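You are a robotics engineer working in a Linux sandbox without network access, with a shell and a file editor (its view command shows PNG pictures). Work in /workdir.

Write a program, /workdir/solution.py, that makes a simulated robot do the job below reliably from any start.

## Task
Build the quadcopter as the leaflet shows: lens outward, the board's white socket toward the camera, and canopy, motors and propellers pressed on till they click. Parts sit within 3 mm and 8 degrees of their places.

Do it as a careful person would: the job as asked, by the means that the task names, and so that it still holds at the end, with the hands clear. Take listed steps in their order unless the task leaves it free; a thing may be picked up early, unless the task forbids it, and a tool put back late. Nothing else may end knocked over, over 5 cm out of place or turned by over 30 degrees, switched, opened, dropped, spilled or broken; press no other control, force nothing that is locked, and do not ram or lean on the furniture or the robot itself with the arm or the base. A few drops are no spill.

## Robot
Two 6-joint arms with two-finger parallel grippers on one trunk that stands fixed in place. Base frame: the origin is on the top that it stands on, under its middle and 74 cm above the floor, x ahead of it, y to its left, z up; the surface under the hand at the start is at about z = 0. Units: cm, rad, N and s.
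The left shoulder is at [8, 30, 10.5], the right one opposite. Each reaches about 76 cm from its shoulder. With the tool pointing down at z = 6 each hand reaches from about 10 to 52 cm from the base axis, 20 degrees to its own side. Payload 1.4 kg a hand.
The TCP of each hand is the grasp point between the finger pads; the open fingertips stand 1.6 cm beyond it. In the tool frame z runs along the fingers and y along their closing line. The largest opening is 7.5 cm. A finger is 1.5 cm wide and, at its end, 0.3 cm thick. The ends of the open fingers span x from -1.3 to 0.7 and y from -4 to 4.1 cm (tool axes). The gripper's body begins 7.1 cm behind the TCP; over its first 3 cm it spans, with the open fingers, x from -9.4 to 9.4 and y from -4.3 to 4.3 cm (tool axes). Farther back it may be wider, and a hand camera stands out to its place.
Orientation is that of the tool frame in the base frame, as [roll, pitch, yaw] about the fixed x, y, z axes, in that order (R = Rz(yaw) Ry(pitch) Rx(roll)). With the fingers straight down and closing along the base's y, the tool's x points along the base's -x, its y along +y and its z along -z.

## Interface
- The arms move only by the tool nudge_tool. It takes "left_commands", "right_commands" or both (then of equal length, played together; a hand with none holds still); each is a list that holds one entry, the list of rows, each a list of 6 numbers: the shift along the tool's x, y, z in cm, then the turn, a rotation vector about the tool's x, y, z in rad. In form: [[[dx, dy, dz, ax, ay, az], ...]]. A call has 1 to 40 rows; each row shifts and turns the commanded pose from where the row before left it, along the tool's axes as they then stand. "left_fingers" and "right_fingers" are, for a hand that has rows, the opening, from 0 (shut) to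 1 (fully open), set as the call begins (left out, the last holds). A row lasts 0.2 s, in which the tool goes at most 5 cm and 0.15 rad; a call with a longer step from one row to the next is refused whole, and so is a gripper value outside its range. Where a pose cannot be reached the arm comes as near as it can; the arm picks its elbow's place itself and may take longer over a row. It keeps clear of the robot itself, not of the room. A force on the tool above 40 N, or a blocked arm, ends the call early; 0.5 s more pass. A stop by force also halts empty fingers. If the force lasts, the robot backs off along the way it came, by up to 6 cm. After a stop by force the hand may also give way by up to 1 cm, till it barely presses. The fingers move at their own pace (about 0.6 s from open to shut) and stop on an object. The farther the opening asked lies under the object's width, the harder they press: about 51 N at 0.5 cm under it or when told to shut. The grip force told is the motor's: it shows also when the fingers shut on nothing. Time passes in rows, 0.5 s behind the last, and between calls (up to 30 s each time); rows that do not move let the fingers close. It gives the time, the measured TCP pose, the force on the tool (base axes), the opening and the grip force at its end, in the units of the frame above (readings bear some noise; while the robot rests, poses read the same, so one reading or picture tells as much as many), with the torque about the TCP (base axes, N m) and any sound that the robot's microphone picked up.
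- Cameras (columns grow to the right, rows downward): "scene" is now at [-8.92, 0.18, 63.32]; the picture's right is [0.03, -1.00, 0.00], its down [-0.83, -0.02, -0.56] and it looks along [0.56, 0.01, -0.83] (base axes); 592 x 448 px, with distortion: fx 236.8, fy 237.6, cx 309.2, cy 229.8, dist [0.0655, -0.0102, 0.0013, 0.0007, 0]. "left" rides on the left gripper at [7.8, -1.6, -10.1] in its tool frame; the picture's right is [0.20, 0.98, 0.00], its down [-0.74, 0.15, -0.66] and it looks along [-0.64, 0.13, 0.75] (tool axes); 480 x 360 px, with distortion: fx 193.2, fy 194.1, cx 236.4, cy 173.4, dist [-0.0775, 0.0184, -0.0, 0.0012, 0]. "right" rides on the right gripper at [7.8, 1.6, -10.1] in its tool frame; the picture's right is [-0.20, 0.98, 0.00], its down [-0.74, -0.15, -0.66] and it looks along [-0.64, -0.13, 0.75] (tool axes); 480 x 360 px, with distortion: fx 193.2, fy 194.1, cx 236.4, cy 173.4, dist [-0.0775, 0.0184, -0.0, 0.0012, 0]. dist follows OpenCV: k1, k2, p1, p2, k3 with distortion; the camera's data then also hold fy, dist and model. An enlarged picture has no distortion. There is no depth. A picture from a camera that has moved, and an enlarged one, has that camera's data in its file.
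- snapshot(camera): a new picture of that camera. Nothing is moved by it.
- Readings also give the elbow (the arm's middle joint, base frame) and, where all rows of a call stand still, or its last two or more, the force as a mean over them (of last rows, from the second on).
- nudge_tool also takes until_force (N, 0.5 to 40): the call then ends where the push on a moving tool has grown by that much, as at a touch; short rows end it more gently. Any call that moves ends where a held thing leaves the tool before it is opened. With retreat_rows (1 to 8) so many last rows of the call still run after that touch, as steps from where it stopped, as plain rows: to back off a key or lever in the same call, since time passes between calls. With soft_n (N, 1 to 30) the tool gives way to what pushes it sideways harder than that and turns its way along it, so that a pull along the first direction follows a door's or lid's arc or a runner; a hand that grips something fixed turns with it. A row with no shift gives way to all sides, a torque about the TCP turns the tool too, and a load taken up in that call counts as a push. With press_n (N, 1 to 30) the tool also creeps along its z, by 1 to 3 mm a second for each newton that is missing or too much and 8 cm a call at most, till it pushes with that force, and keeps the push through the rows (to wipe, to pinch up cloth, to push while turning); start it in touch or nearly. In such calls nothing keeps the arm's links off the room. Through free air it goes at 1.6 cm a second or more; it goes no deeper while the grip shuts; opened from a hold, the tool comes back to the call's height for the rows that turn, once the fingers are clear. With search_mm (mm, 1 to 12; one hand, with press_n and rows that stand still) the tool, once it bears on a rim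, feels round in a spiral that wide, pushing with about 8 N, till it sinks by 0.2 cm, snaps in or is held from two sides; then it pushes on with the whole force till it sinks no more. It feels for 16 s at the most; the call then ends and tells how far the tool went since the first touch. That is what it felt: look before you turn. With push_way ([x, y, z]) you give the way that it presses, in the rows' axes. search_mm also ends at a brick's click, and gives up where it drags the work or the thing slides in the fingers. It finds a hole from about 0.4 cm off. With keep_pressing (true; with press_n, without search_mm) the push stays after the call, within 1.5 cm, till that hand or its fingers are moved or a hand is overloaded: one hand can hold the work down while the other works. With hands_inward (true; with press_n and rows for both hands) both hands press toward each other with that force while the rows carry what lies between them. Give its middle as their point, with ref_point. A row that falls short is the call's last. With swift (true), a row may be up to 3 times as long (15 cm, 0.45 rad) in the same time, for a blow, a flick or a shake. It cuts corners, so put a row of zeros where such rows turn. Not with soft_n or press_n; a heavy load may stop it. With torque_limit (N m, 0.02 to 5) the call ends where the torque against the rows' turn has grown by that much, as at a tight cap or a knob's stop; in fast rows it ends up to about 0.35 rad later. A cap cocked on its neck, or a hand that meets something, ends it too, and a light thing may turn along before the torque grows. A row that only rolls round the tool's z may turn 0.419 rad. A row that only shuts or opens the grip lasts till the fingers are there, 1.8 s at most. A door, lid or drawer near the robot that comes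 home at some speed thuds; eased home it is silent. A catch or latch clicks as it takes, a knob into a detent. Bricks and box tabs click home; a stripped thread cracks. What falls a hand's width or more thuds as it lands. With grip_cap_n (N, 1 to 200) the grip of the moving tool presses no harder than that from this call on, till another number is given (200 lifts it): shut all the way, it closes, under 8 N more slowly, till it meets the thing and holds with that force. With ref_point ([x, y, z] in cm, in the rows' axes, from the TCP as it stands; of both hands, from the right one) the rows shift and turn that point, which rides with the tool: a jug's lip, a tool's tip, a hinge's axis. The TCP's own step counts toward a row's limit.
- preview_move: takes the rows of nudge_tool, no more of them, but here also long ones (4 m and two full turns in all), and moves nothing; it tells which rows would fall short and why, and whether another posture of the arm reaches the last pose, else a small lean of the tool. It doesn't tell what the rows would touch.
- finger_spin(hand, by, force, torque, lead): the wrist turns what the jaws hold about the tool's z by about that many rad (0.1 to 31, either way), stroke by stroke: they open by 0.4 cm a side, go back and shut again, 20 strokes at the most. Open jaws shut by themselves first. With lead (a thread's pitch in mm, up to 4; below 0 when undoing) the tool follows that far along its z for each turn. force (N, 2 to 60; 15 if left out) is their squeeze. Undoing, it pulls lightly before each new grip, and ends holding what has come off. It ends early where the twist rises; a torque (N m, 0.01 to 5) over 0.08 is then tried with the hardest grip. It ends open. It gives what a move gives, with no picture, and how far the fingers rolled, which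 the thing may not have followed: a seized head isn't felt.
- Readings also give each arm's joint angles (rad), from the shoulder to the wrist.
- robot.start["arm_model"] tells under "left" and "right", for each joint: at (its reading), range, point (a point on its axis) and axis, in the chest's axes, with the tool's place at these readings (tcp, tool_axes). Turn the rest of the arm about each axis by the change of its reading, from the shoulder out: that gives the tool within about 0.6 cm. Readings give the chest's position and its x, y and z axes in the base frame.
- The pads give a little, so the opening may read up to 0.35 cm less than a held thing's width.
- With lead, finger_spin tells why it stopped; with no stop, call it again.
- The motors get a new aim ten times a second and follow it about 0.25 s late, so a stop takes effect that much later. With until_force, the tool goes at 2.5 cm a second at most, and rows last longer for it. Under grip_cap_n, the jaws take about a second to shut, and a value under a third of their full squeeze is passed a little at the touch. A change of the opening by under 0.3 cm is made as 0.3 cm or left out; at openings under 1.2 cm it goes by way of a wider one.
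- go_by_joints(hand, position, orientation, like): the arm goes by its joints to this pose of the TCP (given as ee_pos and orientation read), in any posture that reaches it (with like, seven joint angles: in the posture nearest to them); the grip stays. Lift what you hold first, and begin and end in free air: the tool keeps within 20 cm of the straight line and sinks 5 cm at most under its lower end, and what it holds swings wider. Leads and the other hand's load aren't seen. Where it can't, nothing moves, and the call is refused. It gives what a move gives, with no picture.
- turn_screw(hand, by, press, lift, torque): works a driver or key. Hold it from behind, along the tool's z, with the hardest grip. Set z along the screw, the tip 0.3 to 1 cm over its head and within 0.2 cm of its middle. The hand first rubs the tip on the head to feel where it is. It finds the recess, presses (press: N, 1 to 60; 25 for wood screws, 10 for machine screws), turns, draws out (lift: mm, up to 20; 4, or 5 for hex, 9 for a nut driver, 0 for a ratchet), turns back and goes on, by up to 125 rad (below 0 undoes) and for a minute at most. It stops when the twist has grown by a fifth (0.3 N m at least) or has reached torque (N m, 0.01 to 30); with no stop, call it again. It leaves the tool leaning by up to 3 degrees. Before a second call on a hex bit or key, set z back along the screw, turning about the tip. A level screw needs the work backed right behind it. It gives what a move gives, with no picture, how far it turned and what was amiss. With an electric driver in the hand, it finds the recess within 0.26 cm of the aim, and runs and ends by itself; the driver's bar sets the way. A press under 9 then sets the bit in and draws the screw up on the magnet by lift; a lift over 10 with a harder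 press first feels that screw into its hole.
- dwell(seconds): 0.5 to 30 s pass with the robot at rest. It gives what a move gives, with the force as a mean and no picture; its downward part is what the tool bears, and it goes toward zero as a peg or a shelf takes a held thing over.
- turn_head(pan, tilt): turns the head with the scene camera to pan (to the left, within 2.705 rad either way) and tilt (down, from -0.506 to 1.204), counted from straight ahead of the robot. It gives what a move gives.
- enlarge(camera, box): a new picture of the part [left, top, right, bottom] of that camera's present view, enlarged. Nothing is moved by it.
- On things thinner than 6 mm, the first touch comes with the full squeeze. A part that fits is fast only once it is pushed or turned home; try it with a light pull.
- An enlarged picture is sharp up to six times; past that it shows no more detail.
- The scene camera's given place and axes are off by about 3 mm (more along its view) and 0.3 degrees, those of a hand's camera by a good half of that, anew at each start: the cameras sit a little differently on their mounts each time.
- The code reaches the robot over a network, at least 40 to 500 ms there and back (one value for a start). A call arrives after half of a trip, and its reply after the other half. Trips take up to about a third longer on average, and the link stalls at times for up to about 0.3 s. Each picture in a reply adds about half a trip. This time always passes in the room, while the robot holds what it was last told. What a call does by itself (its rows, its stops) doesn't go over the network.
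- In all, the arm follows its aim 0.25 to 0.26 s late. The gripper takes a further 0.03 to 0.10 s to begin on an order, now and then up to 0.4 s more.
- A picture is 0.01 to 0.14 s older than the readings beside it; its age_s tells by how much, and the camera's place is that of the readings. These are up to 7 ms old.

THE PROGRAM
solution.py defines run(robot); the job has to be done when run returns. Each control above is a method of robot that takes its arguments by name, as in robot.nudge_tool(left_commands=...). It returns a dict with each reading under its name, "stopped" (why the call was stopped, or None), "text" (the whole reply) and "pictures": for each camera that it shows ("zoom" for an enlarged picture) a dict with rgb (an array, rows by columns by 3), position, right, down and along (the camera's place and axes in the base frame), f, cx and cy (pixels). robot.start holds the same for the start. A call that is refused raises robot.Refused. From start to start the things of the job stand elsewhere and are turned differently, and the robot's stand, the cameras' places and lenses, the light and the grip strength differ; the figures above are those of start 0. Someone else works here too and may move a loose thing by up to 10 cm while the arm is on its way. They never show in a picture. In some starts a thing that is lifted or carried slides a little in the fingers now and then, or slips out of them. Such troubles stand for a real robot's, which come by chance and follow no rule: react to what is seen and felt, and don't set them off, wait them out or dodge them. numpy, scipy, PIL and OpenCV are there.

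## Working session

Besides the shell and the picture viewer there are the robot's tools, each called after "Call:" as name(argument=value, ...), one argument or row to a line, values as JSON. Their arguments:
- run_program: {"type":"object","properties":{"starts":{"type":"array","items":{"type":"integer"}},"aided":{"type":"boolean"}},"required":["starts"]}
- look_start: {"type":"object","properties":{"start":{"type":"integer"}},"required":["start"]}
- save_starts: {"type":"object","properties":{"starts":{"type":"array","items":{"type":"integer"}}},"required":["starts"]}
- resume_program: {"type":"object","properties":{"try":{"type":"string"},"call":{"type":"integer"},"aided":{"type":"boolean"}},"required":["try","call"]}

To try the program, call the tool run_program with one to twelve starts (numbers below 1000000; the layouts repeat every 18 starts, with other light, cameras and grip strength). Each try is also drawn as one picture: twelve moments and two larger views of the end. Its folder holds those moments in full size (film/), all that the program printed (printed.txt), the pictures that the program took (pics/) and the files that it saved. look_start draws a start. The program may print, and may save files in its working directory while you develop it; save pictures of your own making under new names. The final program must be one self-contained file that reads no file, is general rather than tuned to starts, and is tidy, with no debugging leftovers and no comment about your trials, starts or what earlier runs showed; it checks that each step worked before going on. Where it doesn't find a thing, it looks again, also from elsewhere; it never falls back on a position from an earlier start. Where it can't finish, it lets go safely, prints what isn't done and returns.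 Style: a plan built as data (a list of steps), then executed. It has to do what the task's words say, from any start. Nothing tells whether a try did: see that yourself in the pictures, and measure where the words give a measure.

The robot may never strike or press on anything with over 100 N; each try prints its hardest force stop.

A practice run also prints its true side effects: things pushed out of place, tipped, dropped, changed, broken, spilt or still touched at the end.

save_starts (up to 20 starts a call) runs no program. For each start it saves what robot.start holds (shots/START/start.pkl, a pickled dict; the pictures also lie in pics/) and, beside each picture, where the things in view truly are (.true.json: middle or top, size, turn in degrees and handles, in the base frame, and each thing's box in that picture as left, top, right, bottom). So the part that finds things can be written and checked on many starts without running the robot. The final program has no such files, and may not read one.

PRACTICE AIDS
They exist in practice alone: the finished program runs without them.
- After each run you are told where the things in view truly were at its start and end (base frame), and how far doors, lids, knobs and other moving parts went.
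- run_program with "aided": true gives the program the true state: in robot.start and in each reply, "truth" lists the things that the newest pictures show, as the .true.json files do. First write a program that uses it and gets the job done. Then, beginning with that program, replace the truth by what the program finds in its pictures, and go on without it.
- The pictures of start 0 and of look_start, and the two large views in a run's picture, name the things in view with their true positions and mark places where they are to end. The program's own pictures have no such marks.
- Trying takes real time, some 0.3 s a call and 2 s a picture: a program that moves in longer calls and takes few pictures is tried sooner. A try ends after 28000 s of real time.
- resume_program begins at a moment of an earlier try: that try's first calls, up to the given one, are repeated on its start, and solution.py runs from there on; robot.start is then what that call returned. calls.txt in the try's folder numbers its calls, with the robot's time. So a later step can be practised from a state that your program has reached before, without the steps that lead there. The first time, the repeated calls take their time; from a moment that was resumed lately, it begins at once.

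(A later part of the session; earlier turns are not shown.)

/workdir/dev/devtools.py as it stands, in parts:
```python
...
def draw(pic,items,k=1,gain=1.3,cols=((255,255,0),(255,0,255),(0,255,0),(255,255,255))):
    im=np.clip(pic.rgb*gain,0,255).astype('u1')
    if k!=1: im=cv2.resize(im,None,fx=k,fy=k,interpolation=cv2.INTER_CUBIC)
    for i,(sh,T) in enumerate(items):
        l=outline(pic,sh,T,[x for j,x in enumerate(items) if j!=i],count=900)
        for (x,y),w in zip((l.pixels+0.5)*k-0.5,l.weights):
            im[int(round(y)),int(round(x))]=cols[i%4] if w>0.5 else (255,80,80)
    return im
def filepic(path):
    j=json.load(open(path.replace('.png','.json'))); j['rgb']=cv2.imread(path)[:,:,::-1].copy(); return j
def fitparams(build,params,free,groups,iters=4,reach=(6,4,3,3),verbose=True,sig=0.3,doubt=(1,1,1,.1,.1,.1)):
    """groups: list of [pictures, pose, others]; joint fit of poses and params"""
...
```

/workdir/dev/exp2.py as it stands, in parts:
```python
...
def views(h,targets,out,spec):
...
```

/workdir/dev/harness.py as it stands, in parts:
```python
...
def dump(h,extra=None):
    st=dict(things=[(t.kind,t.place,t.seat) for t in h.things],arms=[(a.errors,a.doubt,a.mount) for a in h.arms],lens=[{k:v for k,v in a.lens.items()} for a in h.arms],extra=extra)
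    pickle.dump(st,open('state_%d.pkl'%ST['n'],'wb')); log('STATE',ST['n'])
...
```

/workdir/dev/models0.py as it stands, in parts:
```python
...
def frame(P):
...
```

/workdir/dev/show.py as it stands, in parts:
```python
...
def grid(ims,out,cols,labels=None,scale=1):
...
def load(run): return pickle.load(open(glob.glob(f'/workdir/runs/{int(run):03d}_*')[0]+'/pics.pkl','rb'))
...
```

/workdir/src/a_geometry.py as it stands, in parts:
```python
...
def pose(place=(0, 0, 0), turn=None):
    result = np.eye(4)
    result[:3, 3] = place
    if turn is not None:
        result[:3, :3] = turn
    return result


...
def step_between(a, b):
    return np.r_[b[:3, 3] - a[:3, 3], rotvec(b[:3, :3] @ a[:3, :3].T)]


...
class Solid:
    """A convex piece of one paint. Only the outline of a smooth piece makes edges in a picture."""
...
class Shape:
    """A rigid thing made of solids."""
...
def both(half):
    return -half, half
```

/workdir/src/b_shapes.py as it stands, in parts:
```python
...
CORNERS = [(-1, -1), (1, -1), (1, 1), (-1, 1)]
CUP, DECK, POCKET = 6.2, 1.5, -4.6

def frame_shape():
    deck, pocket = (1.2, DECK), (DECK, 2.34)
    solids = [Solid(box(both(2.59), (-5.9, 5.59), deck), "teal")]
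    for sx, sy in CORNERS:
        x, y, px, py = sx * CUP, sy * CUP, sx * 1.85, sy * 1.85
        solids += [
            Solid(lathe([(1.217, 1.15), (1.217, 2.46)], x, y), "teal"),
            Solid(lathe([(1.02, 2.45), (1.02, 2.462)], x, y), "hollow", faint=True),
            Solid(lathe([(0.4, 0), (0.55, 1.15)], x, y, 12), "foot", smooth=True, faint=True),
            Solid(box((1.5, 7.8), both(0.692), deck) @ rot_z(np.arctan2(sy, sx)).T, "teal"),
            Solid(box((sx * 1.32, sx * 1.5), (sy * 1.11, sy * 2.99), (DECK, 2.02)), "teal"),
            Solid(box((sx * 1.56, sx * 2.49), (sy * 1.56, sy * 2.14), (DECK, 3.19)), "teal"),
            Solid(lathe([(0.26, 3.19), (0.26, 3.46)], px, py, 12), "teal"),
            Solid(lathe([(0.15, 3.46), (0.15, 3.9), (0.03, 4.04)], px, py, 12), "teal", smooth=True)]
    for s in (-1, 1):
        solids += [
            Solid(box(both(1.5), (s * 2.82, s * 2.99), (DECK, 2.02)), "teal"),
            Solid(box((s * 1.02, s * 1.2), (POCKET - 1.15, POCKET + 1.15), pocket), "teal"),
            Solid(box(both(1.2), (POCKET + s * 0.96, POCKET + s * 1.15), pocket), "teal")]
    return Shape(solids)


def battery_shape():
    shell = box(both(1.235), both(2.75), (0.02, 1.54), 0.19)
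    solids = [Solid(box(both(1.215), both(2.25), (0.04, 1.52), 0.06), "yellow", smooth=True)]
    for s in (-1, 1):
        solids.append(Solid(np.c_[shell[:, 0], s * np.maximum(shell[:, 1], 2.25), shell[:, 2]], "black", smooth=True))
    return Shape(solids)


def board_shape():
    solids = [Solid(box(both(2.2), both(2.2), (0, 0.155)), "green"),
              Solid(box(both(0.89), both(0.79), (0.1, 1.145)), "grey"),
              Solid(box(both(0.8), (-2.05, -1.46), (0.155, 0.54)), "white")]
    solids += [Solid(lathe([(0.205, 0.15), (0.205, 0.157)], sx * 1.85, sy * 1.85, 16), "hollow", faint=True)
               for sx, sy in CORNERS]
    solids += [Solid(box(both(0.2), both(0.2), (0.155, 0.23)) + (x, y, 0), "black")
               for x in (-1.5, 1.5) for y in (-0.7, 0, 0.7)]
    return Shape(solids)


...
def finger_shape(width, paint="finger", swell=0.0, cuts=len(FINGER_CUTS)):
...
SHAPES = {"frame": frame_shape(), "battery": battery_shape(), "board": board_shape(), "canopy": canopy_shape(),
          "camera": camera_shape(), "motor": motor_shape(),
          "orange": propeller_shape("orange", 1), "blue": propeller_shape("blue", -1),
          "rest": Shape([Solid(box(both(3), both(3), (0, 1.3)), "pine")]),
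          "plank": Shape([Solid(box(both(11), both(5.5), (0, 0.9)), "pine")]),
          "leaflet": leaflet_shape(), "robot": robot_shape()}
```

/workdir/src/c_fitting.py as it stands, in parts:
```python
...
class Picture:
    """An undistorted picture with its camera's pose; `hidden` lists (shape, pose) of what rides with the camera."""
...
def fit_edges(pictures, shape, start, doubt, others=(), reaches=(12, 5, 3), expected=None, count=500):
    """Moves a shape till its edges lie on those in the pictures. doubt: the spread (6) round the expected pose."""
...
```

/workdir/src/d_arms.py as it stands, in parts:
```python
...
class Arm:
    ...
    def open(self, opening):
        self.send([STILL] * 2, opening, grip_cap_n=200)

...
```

```bash
cd /workdir; cat dev/models0.py dev/show.py; ls shots/1 shots/1/*; python3 -c "
import json;d=json.load(open('shots/1/pics/'+[f for f in __import__('os').listdir('shots/1/pics') if 'scene.true' in f][0]));print(json.dumps(d)[:3500])"
```

```text
from devtools import *
FP=dict(cup=6.2,cupR=1.22,cupr=1.0,cupTop=2.4,cupBot=0.7,plateTop=1.1,plateBot=0.8,px=2.6,py0=-5.8,py1=5.6,arm=0.65,
 tx0=1.3,tx1=1.5,ty0=2.8,ty1=3.0,tside=1.2,trayTop=1.6,qx0=1.55,qx1=2.5,qy0=1.5,qy1=2.3,postTop=2.9,peg=1.85,collarR=0.28,collarTop=3.2,pegR=0.14,pegMid=3.8,pegTop=4.05,
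 kx1=1.2,ky0=-5.55,ky1=-3.35,kw=0.2,pocketTop=1.8)
def frame(P):
    g=lambda k:P[k]; S=[]
    S.append(Solid(box(both(g('px')),(g('py0'),g('py1')),(g('plateBot'),g('plateTop'))),'teal'))
    for sx,sy in itertools.product((-1,1),repeat=2):
        x,y=sx*g('cup'),sy*g('cup')
        S.append(Solid(lathe([(g('cupR'),g('cupBot')),(g('cupR'),g('cupTop'))],x,y),'teal'))
        S.append(Solid(lathe([(g('cupr'),g('cupTop')-0.01),(g('cupr'),g('cupTop')+0.002)],x,y),'hollow',faint=True))
        S.append(Solid(box((1.5,g('cup')*2**.5-1),both(g('arm')),(g('plateBot'),g('plateTop')))@rot_z(np.arctan2(sy,sx)).T,'teal'))
        S.append(Solid(box((sx*g('tx0'),sx*g('tx1')),(sy*g('tside'),sy*g('ty1')),(g('plateTop'),g('trayTop'))),'teal'))
        S.append(Solid(box((sx*g('qx0'),sx*g('qx1')),(sy*g('qy0'),sy*g('qy1')),(g('plateTop'),g('postTop'))),'teal'))
        S.append(Solid(lathe([(g('collarR'),g('postTop')),(g('collarR'),g('collarTop'))],sx*g('peg'),sy*g('peg'),12),'teal'))
        S.append(Solid(lathe([(g('pegR'),g('collarTop')),(g('pegR'),g('pegMid')),(0.03,g('pegTop'))],sx*g('peg'),sy*g('peg'),12),'teal',smooth=True))
    for s in(-1,1):
        S.append(Solid(box(both(g('tx1')),(s*g('ty0'),s*g('ty1')),(g('plateTop'),g('trayTop'))),'teal'))
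        S.append(Solid(box((s*g('kx1'),s*(g('kx1')-g('kw'))),(g('ky0'),g('ky1')),(g('plateTop'),g('pocketTop'))),'teal'))
    S.append(Solid(box(both(g('kx1')),(g('ky0'),g('ky0')+g('kw')),(g('plateTop'),g('pocketTop'))),'teal'))
    S.append(Solid(box(both(g('kx1')),(g('ky1'),g('ky1')-g('kw')),(g('plateTop'),g('pocketTop'))),'teal'))
    return Shape(S)
BP=dict(w=1.25,l=2.75,h=1.6,r=0.22,cap=2.25,yw=1.24,yr=0.15)
def battery(P):
    S=[]
    def prism(w,z0,z1,r,y0,y1):
        b=box(both(w),(-9,9),(z0,z1),r); b=b[np.abs(b[:,1])<=9-r+1e-6]; b[:,1]=np.where(b[:,1]<0,y0,y1); return b
    S.append(Solid(prism(P['yw'],0.01,P['h']-0.01,P['yr'],-P['cap'],P['cap']),'yellow'))
    for s in(-1,1):
        b=box(both(P['w']),both(P['l']),(0,P['h']),P['r']); b[:,1]=s*np.maximum(b[:,1],P['cap'])
        S.append(Solid(b,'black'))
    return Shape(S)
OP=dict(a=2.2,t=0.16,cw=0.8,cy0=-0.8,cy1=0.8,ch=1.2,cr=0.08,sw=0.75,sy0=-1.95,sy1=-1.45,sh=0.55,hole=1.85,hr=0.2,kx=1.55,ky=0.7,ks=0.2,kh=0.25,k0=0.0)
def board(P):
    S=[Solid(box(both(P['a']),both(P['a']),(0,P['t'])),'green'),
       Solid(box(both(P['cw']),(P['cy0'],P['cy1']),(P['t']-0.1,P['ch']),P['cr']),'grey'),
       Solid(box(both(P['sw']),(P['sy0'],P['sy1']),(P['t'],P['sh'])),'white')]
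    for sx,sy in itertools.product((-1,1),repeat=2):
        S.append(Solid(lathe([(P['hr'],P['t']-0.01),(P['hr'],P['t']+0.002)],sx*P['hole'],sy*P['hole'],16),'hollow',faint=True))
    for sx,k in itertools.product((-1,1),(-1,0,1)):
        S.append(Solid(box(both(P['ks']),both(P['ks']),(P['t'],P['kh']))+[sx*P['kx'],k*P['ky']+P['k0'],0],'black'))
    return Shape(S)
CP=dict(w=0.95,d=0.9,h=2.4,r=0.08,lr=0.6,lz=1.6,ll=1.65)
def camera(P):
    lens=lathe([(P['lr'],P['d']),(P['lr'],P['ll'])])@rot_x(PI/2).T+[0,0,P['lz']]
    return Shape([Solid(box(both(P['w']),both(P['d']),(0,P['h']),P['r']),'grey'),Solid(lens,'black')])
NP=dict(a=2.5,b=2.5,h1=1.7,h=2.5,ta=1.7,tb=1.7)
def canopy(P):
    return Shape([Solid(np.vstack([box(both(P['a']),both(P['b']),(0,P['h1'])),box(both(P['ta']),both(P['tb']),(P['h1'],P['h']))]),'white')])
MP=dict(r=0.9,r2=0.9,mid=1.1,top=2.2,sr=0.25,h=3.0,c=0.06,c2=0.06,sc=0.05)
def motor(P):
    return Shape([Solid(lathe([(P['r']-P['c'],0),(P['r'],P['c']),(P['r'],P['mid'])]),'black',smooth=True),
      Solid(lathe([(P['r2'],P['mid']),(P['r2'],P['top']-P['c2']),(P['r2']-P['c2'],P['top'])]),'red',smooth=True),
      Solid(lathe([(P['sr'],P['top']),(P['sr'],P['h']-P['sc']),(P['sr']-P['sc'],P['h'])],sides=16),'grey',smooth=True)])
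def initfit(P,idx,sh,T0,span=2.5):
    out=[]
    for i in idx:
        pic=Picture(P[i]); T,sc=slide_onto(pic,sh,T0,span)
        f=fit_edges([pic],sh,T,np.array([1,1,1,.05,.05,.05]),reaches=(20,10,6))
        out.append([[pic],f.pose]); print(i,'%.2f %.2f'%(sc,f.match),step_between(T0,f.pose))
    return out
def lying(c,yaw):
    R=rot_z(np.radians(yaw))@rot_y(PI/2); return pose(np.array(c)-R@[0,0,1.5],R)
def flat(x,y,z,yaw): return pose([x,y,z],rot_z(np.radians(yaw)))
RS=[0.55,1.2,2.0,2.8,3.6,4.4]
PP=dict(r=0.6,h=1.1,z=0.65,th=0.04,tip=4.4,**{f'c{i}':c for i,c in enumerate([.3,.5,.65,.7,.62,.45])},**{f't{i}':t for i,t in enumerate([.5,.5,.45,.35,.3,.25])})
def prop(P,key=('orange',1)):
    col,sg=key; S=[Solid(lathe([(P['r'],0),(P['r'],P['h'])]),col)]
    secs=[]
    for i,x in enumerate(RS[:-1]+[P['tip']]):
        secs.append(box((x,x),both(P[f'c{i}']),both(P['th']))[:4]@rot_x(sg*P[f't{i}']).T+[0,0,P['z']])
    for a in (0,PI):
        for i in range(len(secs)-1): S.append(Solid(np.vstack(secs[i:i+2])@rot_z(a).T,col,smooth=True))
    return Shape(S)
ZS=[1.6,1.3,0,-1.6,-3.5,-5.8,-7.1]
GP=dict(ztip=1.6,**{f'a{i}':v for i,v in enumerate([.35,.55,.65,.7,.7,.7,.7])},**{f'b{i}':v for i,v in enumerate([-.35,-.5,-1.2,-2.2,-4.4,-9.2,-9.3])},
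   **{f'o{i}':v for i,v in enumerate([.2,.3,.55,1.2,2.0,2.9,2.9])},**{f'p{i}':v for i,v in enumerate([.2,.3,.5,.8,1.2,1.5,1.5])},**{f'n{i}':v for i,v in enumerate([0,0,0,.05,.15,.3,.3])})
def fingers(P,w):
    S=[]
    for s in(-1,1):
        secs=[np.array([[P[f'a{i}'],s*(w/2+P[f'n{i}']),z],[P[f'b{i}'],s*(w/2+P[f'n{i}']),z],[P[f'a{i}'],s*(w/2+P[f'o{i}']),z],[P[f'b{i}'],s*(w/2+P[f'p{i}']),z]]) for i,z in enumerate([P['ztip']]+ZS[1:])]
        for i in range(len(secs)-1): S.append(Solid(np.vstack(secs[i:i+2]),'black',smooth=True))
    return Shape(S)
ZS=[1.6,1.45,0.7,-0.3,-1.6,-3.2,-4.6]
GP=dict(ztip=1.6,**{f'a{i}':v for i,v in enumerate([.35,.5,.6,.65,.7,.7,.7])},**{f'b{i}':v for i,v in enumerate([-.35,-.5,-0.9,-1.5,-2.4,-4.2,-6.4])},
   **{f'o{i}':v for i,v in enumerate([.15,.22,.35,.5,1.1,1.7,2.2])},**{f'p{i}':v for i,v in enumerate([.15,.22,.35,.5,.8,1.0,1.2])},**{f'n{i}':v for i,v in enumerate([0.03,0,0,0.02,.1,.2,.3])})
def undist(p,k=2):
    K=np.array([[p['f'],0,p['cx']-.5],[0,p['fy'],p['cy']-.5],[0,0,1]]); h,w=p['rgb'].shape[:2]
    K2=np.array([[p['f']*k,0,p['cx']*k-.5],[0,p['f']*k,p['cy']*k-.5],[0,0,1]])
    m1,m2=cv2.initUndistortRectifyMap(K,np.array(p['dist'],float),None,K2,(int(w*k),int(h*k)),cv2.CV_32FC1)
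    q=dict(p);q.update(rgb=cv2.remap(p['rgb'],m1,m2,cv2.INTER_CUBIC),f=p['f']*k,cx=p['cx']*k,cy=p['cy']*k);return q
import pickle,sys,glob,numpy as np
from PIL import Image,ImageDraw
def grid(ims,out,cols,labels=None,scale=1):
    ims=[Image.fromarray(i) if isinstance(i,np.ndarray) else i for i in ims]
    if scale!=1: ims=[i.resize((int(i.width*scale),int(i.height*scale)),Image.LANCZOS) for i in ims]
    w=max(i.width for i in ims);h=max(i.height for i in ims)
    M=Image.new('RGB',(w*cols,h*((len(ims)+cols-1)//cols)))
    for k,i in enumerate(ims):
        if labels: ImageDraw.Draw(i).text((2,2),str(labels[k]),fill=(255,255,0))
        M.paste(i,((k%cols)*w,(k//cols)*h))
    M.save(out)
def load(run): return pickle.load(open(glob.glob(f'/workdir/runs/{int(run):03d}_*')[0]+'/pics.pkl','rb'))
if __name__=='__main__':
    P=load(sys.argv[1]); idx=[int(i) for i in sys.argv[4:]]
    grid([P[i]['rgb'] for i in idx],'/workdir/tmp/a.png',int(sys.argv[2]),[f"{i} {P[i]['tag']}" for i in idx],float(sys.argv[3]))
shots/1/start.pkl

shots/1:
pics
start.pkl

shots/1/pics:
000_left.json
000_left.png
000_left.true.json
000_right.json
000_right.png
000_right.true.json
000_scene.json
000_scene.png
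000_scene.true.json
{"time_s": 0.0, "things": [{"name": "quadcopter frame", "centre": [22.8, 7.4, 2.0], "size": [14.8, 14.8, 4.0], "yaw": -81.0, "tilt": 0, "foot_top_z": [0.0, 4.1], "box": [253, 242, 309, 296]}, {"name": "flight battery", "centre": [31.4, 34.0, 0.8], "size": [2.5, 5.5, 1.6], "yaw": 176.0, "tilt": 0, "foot_top_z": [0.0, 1.6], "box": [187, 242, 208, 251]}, {"name": "flight board", "centre": [36.0, 24.3, 1.9], "size": [4.4, 4.4, 1.2], "yaw": -122.0, "tilt": 0, "foot_top_z": [1.3, 2.5], "box": [222, 226, 241, 240]}, {"name": "flight camera", "centre": [23.3, 33.1, 1.2], "size": [1.9, 2.6, 2.4], "yaw": 50.0, "tilt": 0, "foot_top_z": [0.0, 2.4], "box": [186, 264, 197, 275]}, {"name": "quadcopter motor", "centre": [38.2, 15.3, 0.9], "size": [1.8, 1.8, 3.0], "yaw": -116.0, "tilt": 90, "foot_top_z": [0.0, 1.8], "box": [254, 224, 264, 231]}, {"name": "quadcopter motor", "centre": [44.7, 46.0, 0.9], "size": [1.8, 1.8, 3.0], "yaw": 5.0, "tilt": 90, "foot_top_z": [0.0, 1.8], "box": [168, 211, 175, 220]}, {"name": "quadcopter motor", "centre": [34.6, 9.6, 0.9], "size": [1.8, 1.8, 3.0], "yaw": 155.0, "tilt": 90, "foot_top_z": [0.0, 1.8], "box": [272, 231, 280, 240]}, {"name": "quadcopter motor", "centre": [46.6, 17.0, 0.9], "size": [1.8, 1.8, 3.0], "yaw": 178.0, "tilt": 90, "foot_top_z": [0.0, 1.8], "box": [254, 204, 260, 213]}, {"name": "orange propeller", "centre": [42.4, -29.5, 0.6], "size": [8.8, 1.5, 1.1], "yaw": 14.0, "tilt": 0, "foot_top_z": [0.0, 1.1], "box": [382, 207, 396, 226]}, {"name": "blue propeller", "centre": [17.6, -15.4, 0.6], "size": [8.8, 1.5, 1.1], "yaw": -137.0, "tilt": 0, "foot_top_z": [0.0, 1.1], "box": [347, 273, 372, 296]}, {"name": "orange propeller", "centre": [40.9, 4.0, 0.6], "size": [8.8, 1.5, 1.1], "yaw": -96.0, "tilt": 0, "foot_top_z":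 [0.0, 1.1], "box": [280, 219, 306, 224]}, {"name": "blue propeller", "centre": [34.0, -13.8, 1.5], "size": [8.8, 1.5, 1.1], "yaw": 95.0, "tilt": 0, "foot_top_z": [0.9, 2.0], "box": [333, 232, 360, 238]}, {"name": "white canopy", "centre": [46.1, -1.6, 1.3], "size": [5.0, 5.0, 2.5], "yaw": -90.0, "tilt": 0, "foot_top_z": [0.0, 2.5], "box": [302, 202, 316, 216]}, {"name": "board rest", "centre": [36.0, 24.3, 0.7], "size": [6.0, 6.0, 1.3], "yaw": -122.0, "tilt": 0, "foot_top_z": [0.0, 1.3], "box": [218, 225, 245, 246]}, {"name": "propeller board", "centre": [34.8, -14.5, 0.8], "size": [22.0, 11.0, 1.5], "yaw": -90.0, "tilt": 0, "foot_top_z": [0.0, 1.5], "box": [315, 220, 386, 250]}, {"name": "quadcopter leaflet", "centre": [60.9, 10.0, 13.3], "size": [42.0, 19.3, 26.5], "yaw": -90.0, "tilt": 0, "foot_top_z": [0.0, 26.5], "box": [202, 105, 337, 202]}]}
```

View /workdir/start0/pics/000_scene.png

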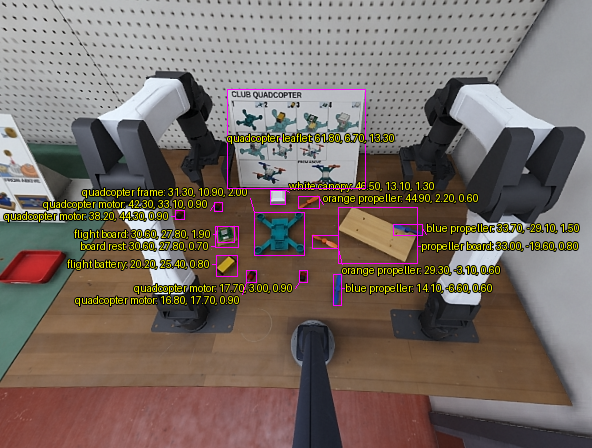

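```bash
cd /workdir; cat > tmp/v1.py <<'E'
import sys; sys.path.insert(0,'/workdir/dev')
from devtools import *
from PIL import Image
V=pickle.load(open('runs/010_start1/views.pkl','rb')); W=pickle.load(open('runs/011_start1/views.pkl','rb'))
ims=[np.clip(v[2]['rgb']*1.3,0,255).astype('u1') for v in V[:6]]+[np.clip(v[1]['rgb']*1.3,0,255).astype('u1') for v in W[:3]]+[np.clip(v[2]['rgb']*1.3,0,255).astype('u1') for v in W[:3]]
grid(ims,'tmp/a.png',4,None,0.8)
E
python3 tmp/v1.py
```

```text
Traceback (most recent call last):
  File "/workdir/tmp/v1.py", line 4, in <module>
    V=pickle.load(open('runs/010_start1/views.pkl','rb')); W=pickle.load(open('runs/011_start1/views.pkl','rb'))
                                                                         ~~~~^^^^^^^^^^^^^^^^^^^^^^^^^^^^^^^^^^
FileNotFoundError: [Errno 2] No such file or directory: 'runs/011_start1/views.pkl'
```

View /workdir/tmp/a.png

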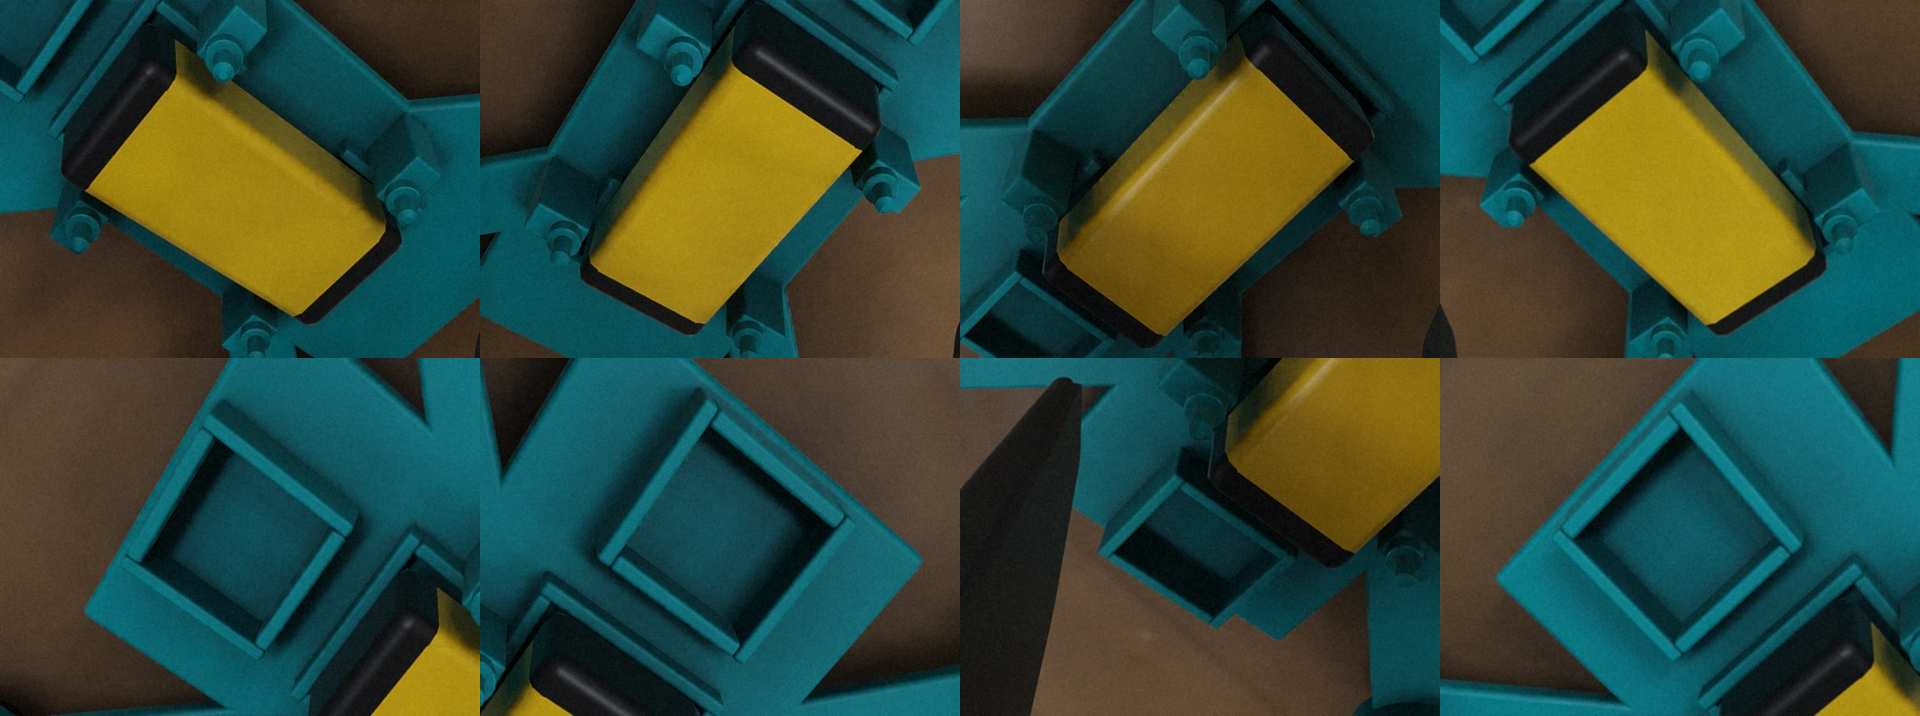

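```bash
cd /workdir; ls runs/011_start1 runs/010_start1; cat > tmp/v1.py <<'E'
import sys; sys.path.insert(0,'/workdir/dev')
from devtools import *
import models0 as M
def mk(d):
    P=d['pose']; p=Picture(dict(rgb=d['rgb'],f=d['f'],cx=d['centre'][0]+.5,cy=d['centre'][1]+.5,right=P[:3,0],down=P[:3,1],along=P[:3,2],position=P[:3,3]),hidden=[(finger_shape(round(d['width'],2)),d['tool'])]); return p
V=[[mk(d) for d in v] for v in pickle.load(open('runs/010_start1/views.pkl','rb'))]
if __name__=='__main__':
    f=fit_edges([p for v in V for p in v[1:2]],SHAPES['battery'],pose((0,0,1.7)),np.array([.3,.3,.3,.1,.1,.1]),[(SHAPES['frame'],pose())],(20,10,5,3)); print(f.match,step_between(pose(),f.pose)); B=f.pose
    FP=dict(cup=6.2,cupR=1.217,cupr=1.02,cupTop=2.46,cupBot=1.15,plateTop=1.5,plateBot=1.2,px=2.59,py0=-5.9,py1=5.59,arm=0.692,
     tx0=1.32,tx1=1.5,ty0=2.82,ty1=2.99,tside=1.11,trayTop=2.02,qx0=1.56,qx1=2.49,qy0=1.56,qy1=2.14,postTop=3.19,peg=1.85,collarR=0.26,collarTop=3.46,pegR=0.15,pegMid=3.9,pegTop=4.04,
     kx1=1.2,ky0=-5.75,ky1=-3.45,kw=0.18,pocketTop=2.34)
    G=[[v,pose(),[(SHAPES['battery'],B)]] for v in V]
    free=[k for k in FP if k not in('cup','cupBot','plateBot')]
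    P=fitparams(M.frame,FP,free,G,reach=(12,6,4,3),sig=0.2)
    for g in G: print(step_between(pose(),g[1]))
    pickle.dump((P,[g[1] for g in G],B),open('tmp/fr.pkl','wb'))
    sh=M.frame(P)
    grid([draw(v[2],[(sh,g[1]),(SHAPES['battery'],B)]) for v,g in zip(V,G)][:6],'tmp/a.png',3)
E
time python3 tmp/v1.py
```

```text
runs/010_start1:
calls.txt
film
film.png
fits
log.txt
pics
printed.txt
solution.py
views.pkl

runs/011_start1:
calls.txt
film
film.png
fits
log.txt
pics
printed.txt
solution.py
0.5716297869006081 [ 0.032 -0.149  1.775 -0.102 -0.003 -0.   ]
match 0.83 rms 0.59; match 0.83 rms 0.58; match 0.80 rms 0.57; match 0.80 rms 0.60; match 0.74 rms 0.64; match 0.83 rms 0.60; match 0.84 rms 0.58; 
cupR=1.221(0.002), cupr=1.001(0.004), cupTop=2.430(0.005), plateTop=1.479(0.003), px=2.591(0.001), py0=-5.895(0.002), py1=5.596(0.004), arm=0.690(0.001), tx0=1.319(0.002), tx1=1.499(0.002), ty0=2.816(0.003), ty1=2.994(0.002), tside=1.130(0.007), trayTop=1.997(0.004), qx0=1.560(0.002), qx1=2.491(0.002), qy0=1.564(0.002), qy1=2.133(0.002), postTop=3.156(0.004), peg=1.850(0.001), collarR=0.275(0.001), collarTop=3.409(0.005), pegR=0.148(0.002), pegMid=3.881(0.008), pegTop=4.030(0.028), kx1=1.198(0.001), ky0=-5.749(0.002), ky1=-3.486(0.002), kw=0.175(0.001), pocketTop=2.307(0.003)
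[-0.004 -0.01   0.029 -0.002  0.001 -0.   ]
[ 0.02  -0.006  0.033 -0.002 -0.002 -0.001]
[-0.002 -0.007  0.031 -0.002  0.001 -0.001]
[ 0.01  -0.005  0.025 -0.003 -0.002 -0.   ]
[-0.001 -0.001  0.026 -0.    -0.    -0.001]
[-0.009 -0.009  0.018 -0.002  0.002  0.   ]
[ 0.006 -0.008  0.019 -0.002 -0.001 -0.001]
real	0m13.927s
user	0m16.190s
sys	0m0.787s
```

View /workdir/tmp/a.png

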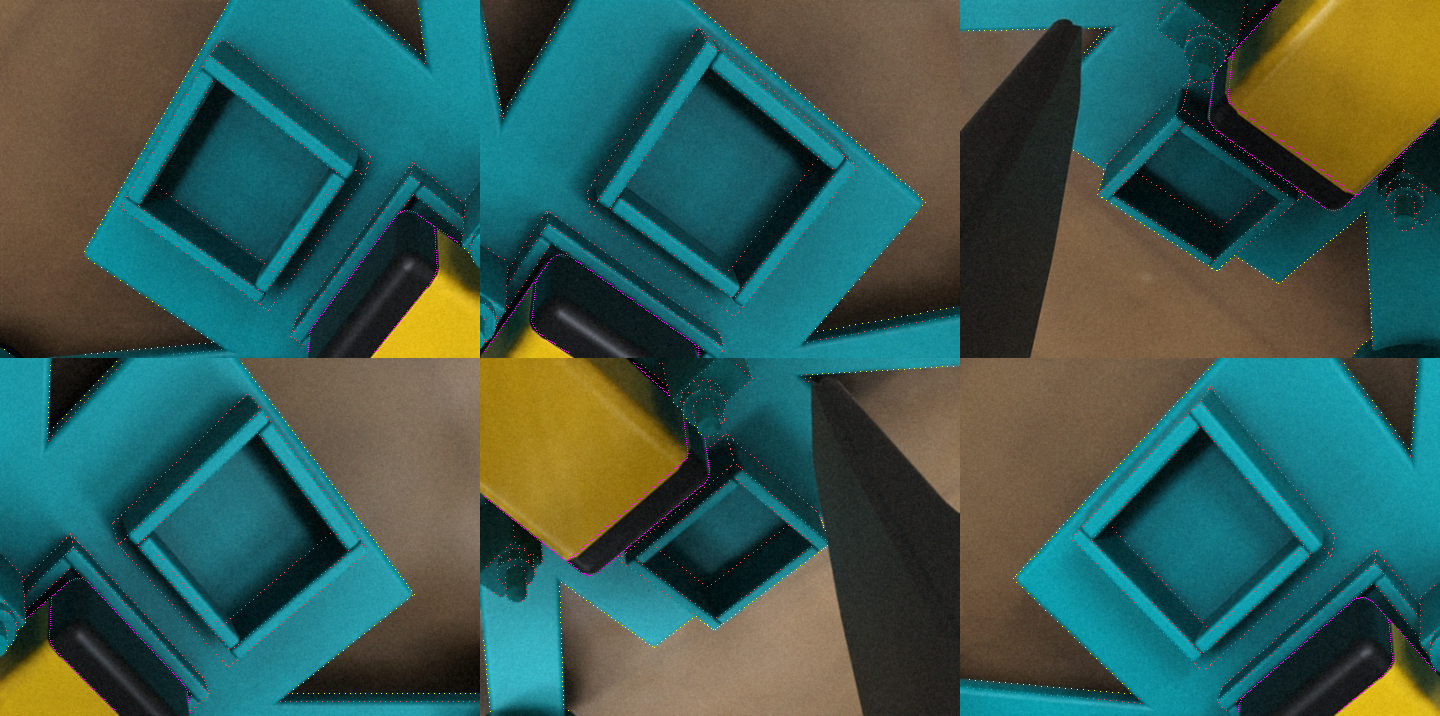

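```bash
cd /workdir; sed -i 's/ky1=-3.45/ky1=-3.65/; s/reach=(12,6,4,3)/reach=(6,5,4,3)/' tmp/v1.py; cat >> tmp/v1.py <<'E'
    G2=[[[v[1]],g[1]@B,[(sh,g[1])]] for v,g in zip(V,G)]
    for v,g in zip(V,G):
        for p in v: p.pose=inv(g[1])@p.pose; p.hidden=[(p.hidden[0][0],inv(g[1])@p.hidden[0][1])]
    def battery(P):
        S=[]; b=box(both(P['yw']),(-9,9),(P['y0'],P['yh']),P['yr']); b=b[np.abs(b[:,1])<=9-P['yr']+1e-6]; b[:,1]=np.sign(b[:,1])*P['cap']; S.append(Solid(b,'yellow',smooth=True))
        for s in(-1,1):
            b=box(both(P['w']),both(P['l']),(0,P['h']),P['r']); b[:,1]=s*np.maximum(b[:,1],P['cap']); S.append(Solid(b,'black',smooth=True))
        return Shape(S)
    BP=dict(w=1.25,l=2.75,h=1.6,r=0.22,cap=2.25,yw=1.23,yr=0.1,y0=0.02,yh=1.58)
    G2=[[[v[1] for v in V],B,[(sh,pose())]]]
    Q=fitparams(battery,BP,list(BP),G2,reach=(10,6,4,3),sig=0.1); print(step_between(pose(),G2[0][1]))
    grid([draw(v[2],[(sh,pose())]) for v in V][:3]+[draw(v[1],[(battery(Q),G2[0][1]),(sh,pose())]) for v in V][:6],'tmp/a.png',3)
E
time python3 tmp/v1.py; grep -n "view\|STATE" runs/011_start1/log.txt | head -20; ls runs/011_start1/pics | head -50 | tr '\n' ' '
```

```text
0.5716297869006081 [ 0.032 -0.149  1.775 -0.102 -0.003 -0.   ]
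match 0.86 rms 0.56; match 0.85 rms 0.57; match 0.82 rms 0.55; match 0.82 rms 0.60; match 0.77 rms 0.61; match 0.87 rms 0.56; match 0.85 rms 0.59; 
cupR=1.223(0.002), cupr=0.982(0.004), cupTop=2.418(0.005), plateTop=1.480(0.003), px=2.590(0.001), py0=-5.896(0.002), py1=5.595(0.004), arm=0.689(0.001), tx0=1.319(0.002), tx1=1.499(0.002), ty0=2.816(0.003), ty1=2.995(0.002), tside=1.120(0.007), trayTop=1.994(0.004), qx0=1.560(0.002), qx1=2.491(0.002), qy0=1.564(0.002), qy1=2.134(0.002), postTop=3.154(0.004), peg=1.849(0.001), collarR=0.277(0.001), collarTop=3.409(0.005), pegR=0.147(0.002), pegMid=3.882(0.007), pegTop=4.025(0.036), kx1=1.197(0.001), ky0=-5.749(0.002), ky1=-3.657(0.002), kw=0.175(0.001), pocketTop=2.310(0.003)
[-0.005 -0.01   0.032 -0.002  0.001 -0.   ]
[ 0.02  -0.006  0.035 -0.002 -0.001 -0.001]
[-0.004 -0.006  0.034 -0.002  0.001 -0.001]
[ 0.01  -0.005  0.026 -0.002 -0.001 -0.   ]
[-0.     0.001  0.03   0.    -0.    -0.001]
[-0.009 -0.009  0.019 -0.002  0.002  0.   ]
[ 0.007 -0.01   0.02  -0.001 -0.002 -0.001]
match 0.77 rms 0.39; 
w=1.248(0.002), l=2.758(0.002), h=1.553(0.005), r=0.236(0.005), cap=2.232(0.001), yw=1.260(0.003), yr=0.311(0.008), y0=0.004(0.006), yh=1.592(0.004)
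[ 0.028 -0.148  1.759 -0.093 -0.001 -0.   ]
2:  #1 view frame m0.84 n228 [-0.07 0.01 -0.14] [0.55 0.50 -0.36]
4:  #2 view frame m0.74 n194 [-0.06 0.06 -0.12] [0.71 0.40 -0.09]
6:  #3 view frame m0.86 n244 [0.04 -0.14 0.01] [0.37 0.07 -0.29]
9:  #4 view frame m0.76 n243 [0.01 0.03 -0.12] [0.62 0.36 -0.30]
11:  #5 view frame m0.83 n256 [-0.08 0.06 -0.07] [0.72 0.25 -0.14]
13:  #6 view frame m0.73 n213 [-0.05 0.04 -0.17] [0.43 0.37 -0.50]
17:    if what=='camera': views(h,[(apply(F,[0,POCKET,3]),4.5),(apply(F,[0,0,4.4]),7.5)],[],SPEC)
19:  File "/workdir/dev/exp2.py", line 7, in views
279_zoom.json 279_zoom.png 281_zoom.json 281_zoom.png 282_zoom.json 282_zoom.png 283_zoom.json 283_zoom.png 286_zoom.json 286_zoom.png 287_zoom.json 287_zoom.png 288_zoom.json 288_zoom.png 290_zoom.json 290_zoom.png 291_zoom.json 291_zoom.png 292_zoom.json 292_zoom.png 296_zoom.json 296_zoom.png 297_zoom.json 297_zoom.png 298_zoom.json 298_zoom.png 300_zoom.json 300_zoom.png 301_zoom.json 301_zoom.png 302_zoom.json 302_zoom.png 305_zoom.json 305_zoom.png 306_zoom.json 306_zoom.png 307_zoom.json 307_zoom.png 
real	0m15.546s
user	0m18.053s
sys	0m0.547s
```

View /workdir/tmp/a.png

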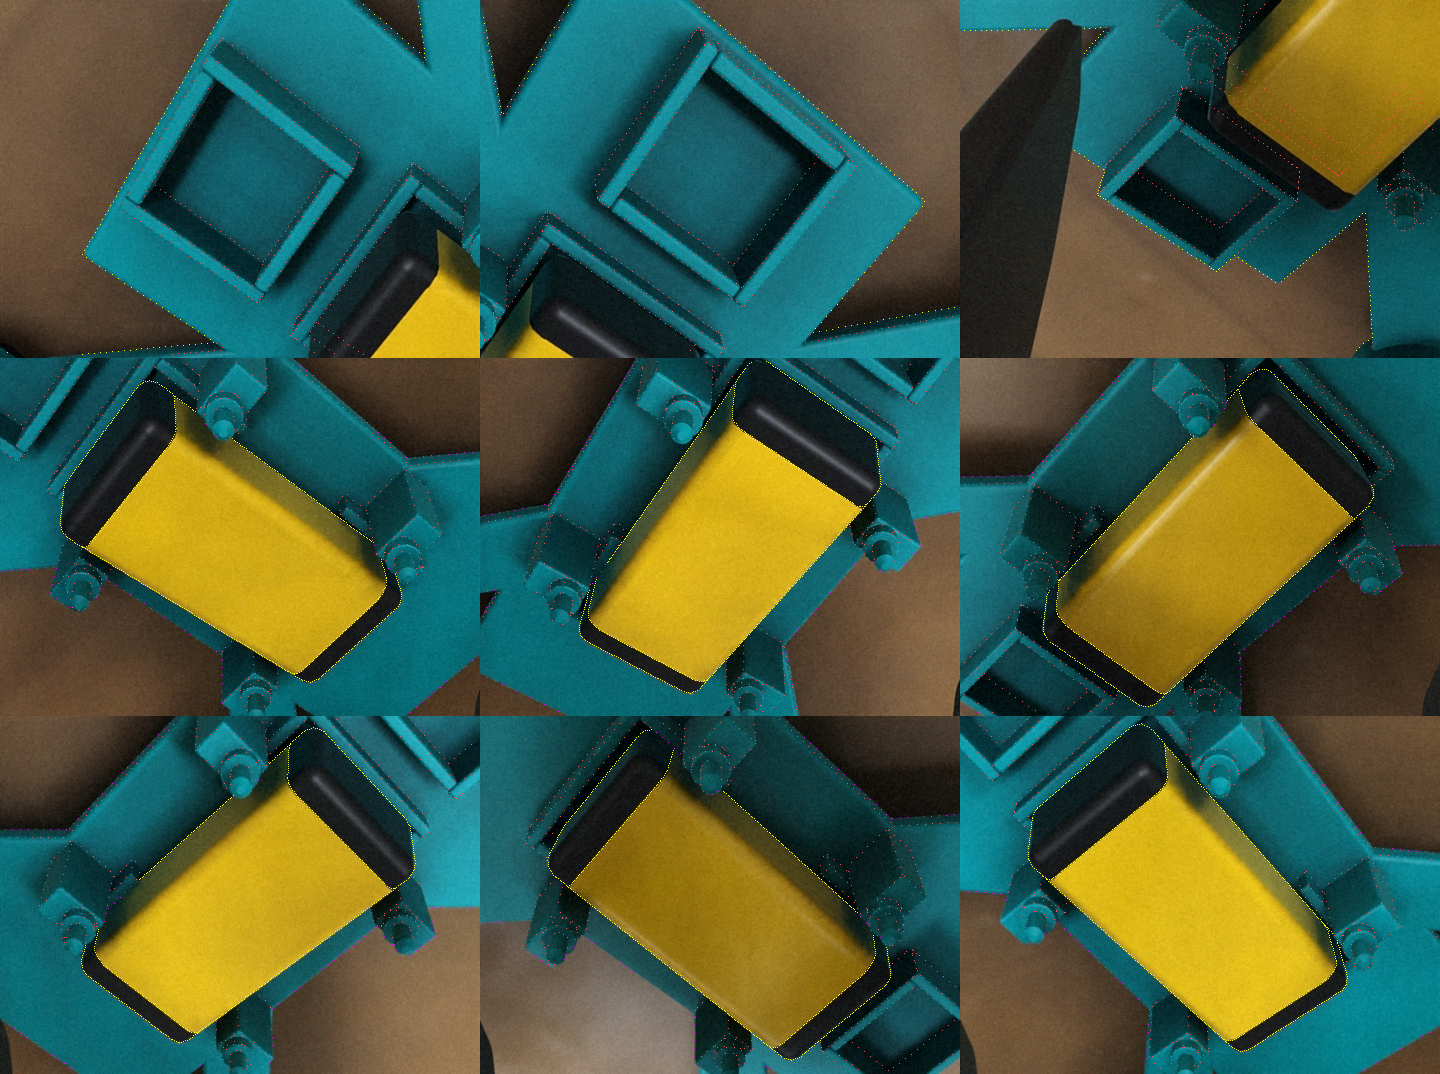

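```bash
cd /workdir; python3 - <<'E'
import re
s=open('src/b_shapes.py').read()
s=s.replace("CUP, DECK, POCKET = 6.2, 1.5, -4.6","CUP, DECK, POCKET = 6.2, 1.5, -4.7")
s=s.replace("(DECK, 2.34)","(DECK, 2.33)").replace("[(1.217, 1.15), (1.217, 2.46)]","[(1.22, 1.15), (1.22, 2.44)]").replace("[(1.02, 2.45), (1.02, 2.462)]","[(0.98, 2.43), (0.98, 2.442)]")
s=s.replace("(DECK, 2.02)","(DECK, 2.01)").replace("(DECK, 3.19)","(DECK, 3.17)").replace("[(0.26, 3.19), (0.26, 3.46)]","[(0.277, 3.17), (0.277, 3.43)]").replace("[(0.15, 3.46), (0.15, 3.9), (0.03, 4.04)]","[(0.148, 3.43), (0.148, 3.9), (0.03, 4.05)]")
s=s.replace("(POCKET - 1.15, POCKET + 1.15)","(POCKET - 1.047, POCKET + 1.047)").replace("(POCKET + s * 0.96, POCKET + s * 1.15)","(POCKET + s * 0.872, POCKET + s * 1.047)")
a=s.index("def battery_shape"); b=s.index("def board_shape")
s=s[:a]+'''def battery_shape():
    shell, wrapping = box(both(1.25), both(2.755), (0.015, 1.575), 0.24), box(both(1.26), both(3), (0, 1.6), 0.31)
    solids = [Solid(np.clip(wrapping, (-9, -2.235, -9), (9, 2.235, 9)), "yellow", smooth=True)]
    for s in (-1, 1):
        solids.append(Solid(np.c_[shell[:, 0], s * np.maximum(shell[:, 1], 2.235), shell[:, 2]], "black", smooth=True))
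    return Shape(solids)


'''+s[b:]
open('src/b_shapes.py','w').write(s)
E
cat > tmp/v2.py <<'E'
import sys; sys.path.insert(0,'/workdir/dev')
from devtools import *
import models0 as M
R='runs/011_start1/'
names=sorted(glob.glob(R+'pics/*_zoom.png'))[1:]
V=[]
for k in range(6):
    d=pickle.load(open(R+'fits/%04d.pkl'%(k+1),'rb')); ps=[]
    for n in names[3*k:3*k+3]:
        p=Picture(filepic(n)); p.pose=inv(d['fit'])@d['pose']; p.hidden=[(finger_shape(7.5),inv(d['fit'])@d['tool'])]; ps.append(p)
    V.append(ps)
if __name__=='__main__':
    oth=[(SHAPES['canopy'],pose((0,0,3.3))),(SHAPES['battery'],pose((0,-.1,1.7)))]
    for v in V:
        f=fit_edges(v,SHAPES['frame'],pose(),np.array([.3,.3,.3,.02,.02,.02]),oth+[(SHAPES['camera'],pose((0,-4.7,2)))],(6,4,3)); print(f.match,step_between(pose(),f.pose))
        for p in v: p.pose=inv(f.pose)@p.pose
    pickle.dump([[ (p.rgb.astype('u1'),p.f,p.centre,p.pose) for p in v] for v in V],open('tmp/v011.pkl','wb'))
    grid([draw(v[1],[(SHAPES['frame'],pose())]) for v in V]+[draw(v[2],[(SHAPES['canopy'],pose((0,0,3.3)))]) for v in V],'tmp/a.png',4,None,0.9)
E
python3 tmp/v2.py
```

```text
0.7890190324358244 [ 0.022  0.019 -0.008  0.003 -0.003  0.   ]
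0.72576919350091 [ 0.014 -0.003  0.006  0.    -0.002 -0.001]
0.7999964480872569 [ 0.033 -0.007 -0.002 -0.003 -0.003  0.001]
0.7395729262312408 [-0.01   0.009  0.007 -0.     0.    -0.   ]
0.7785398882688495 [-0.01  -0.001 -0.001  0.002  0.002 -0.001]
0.7376317009464262 [ 0.001 -0.002 -0.003 -0.001  0.002  0.   ]
```

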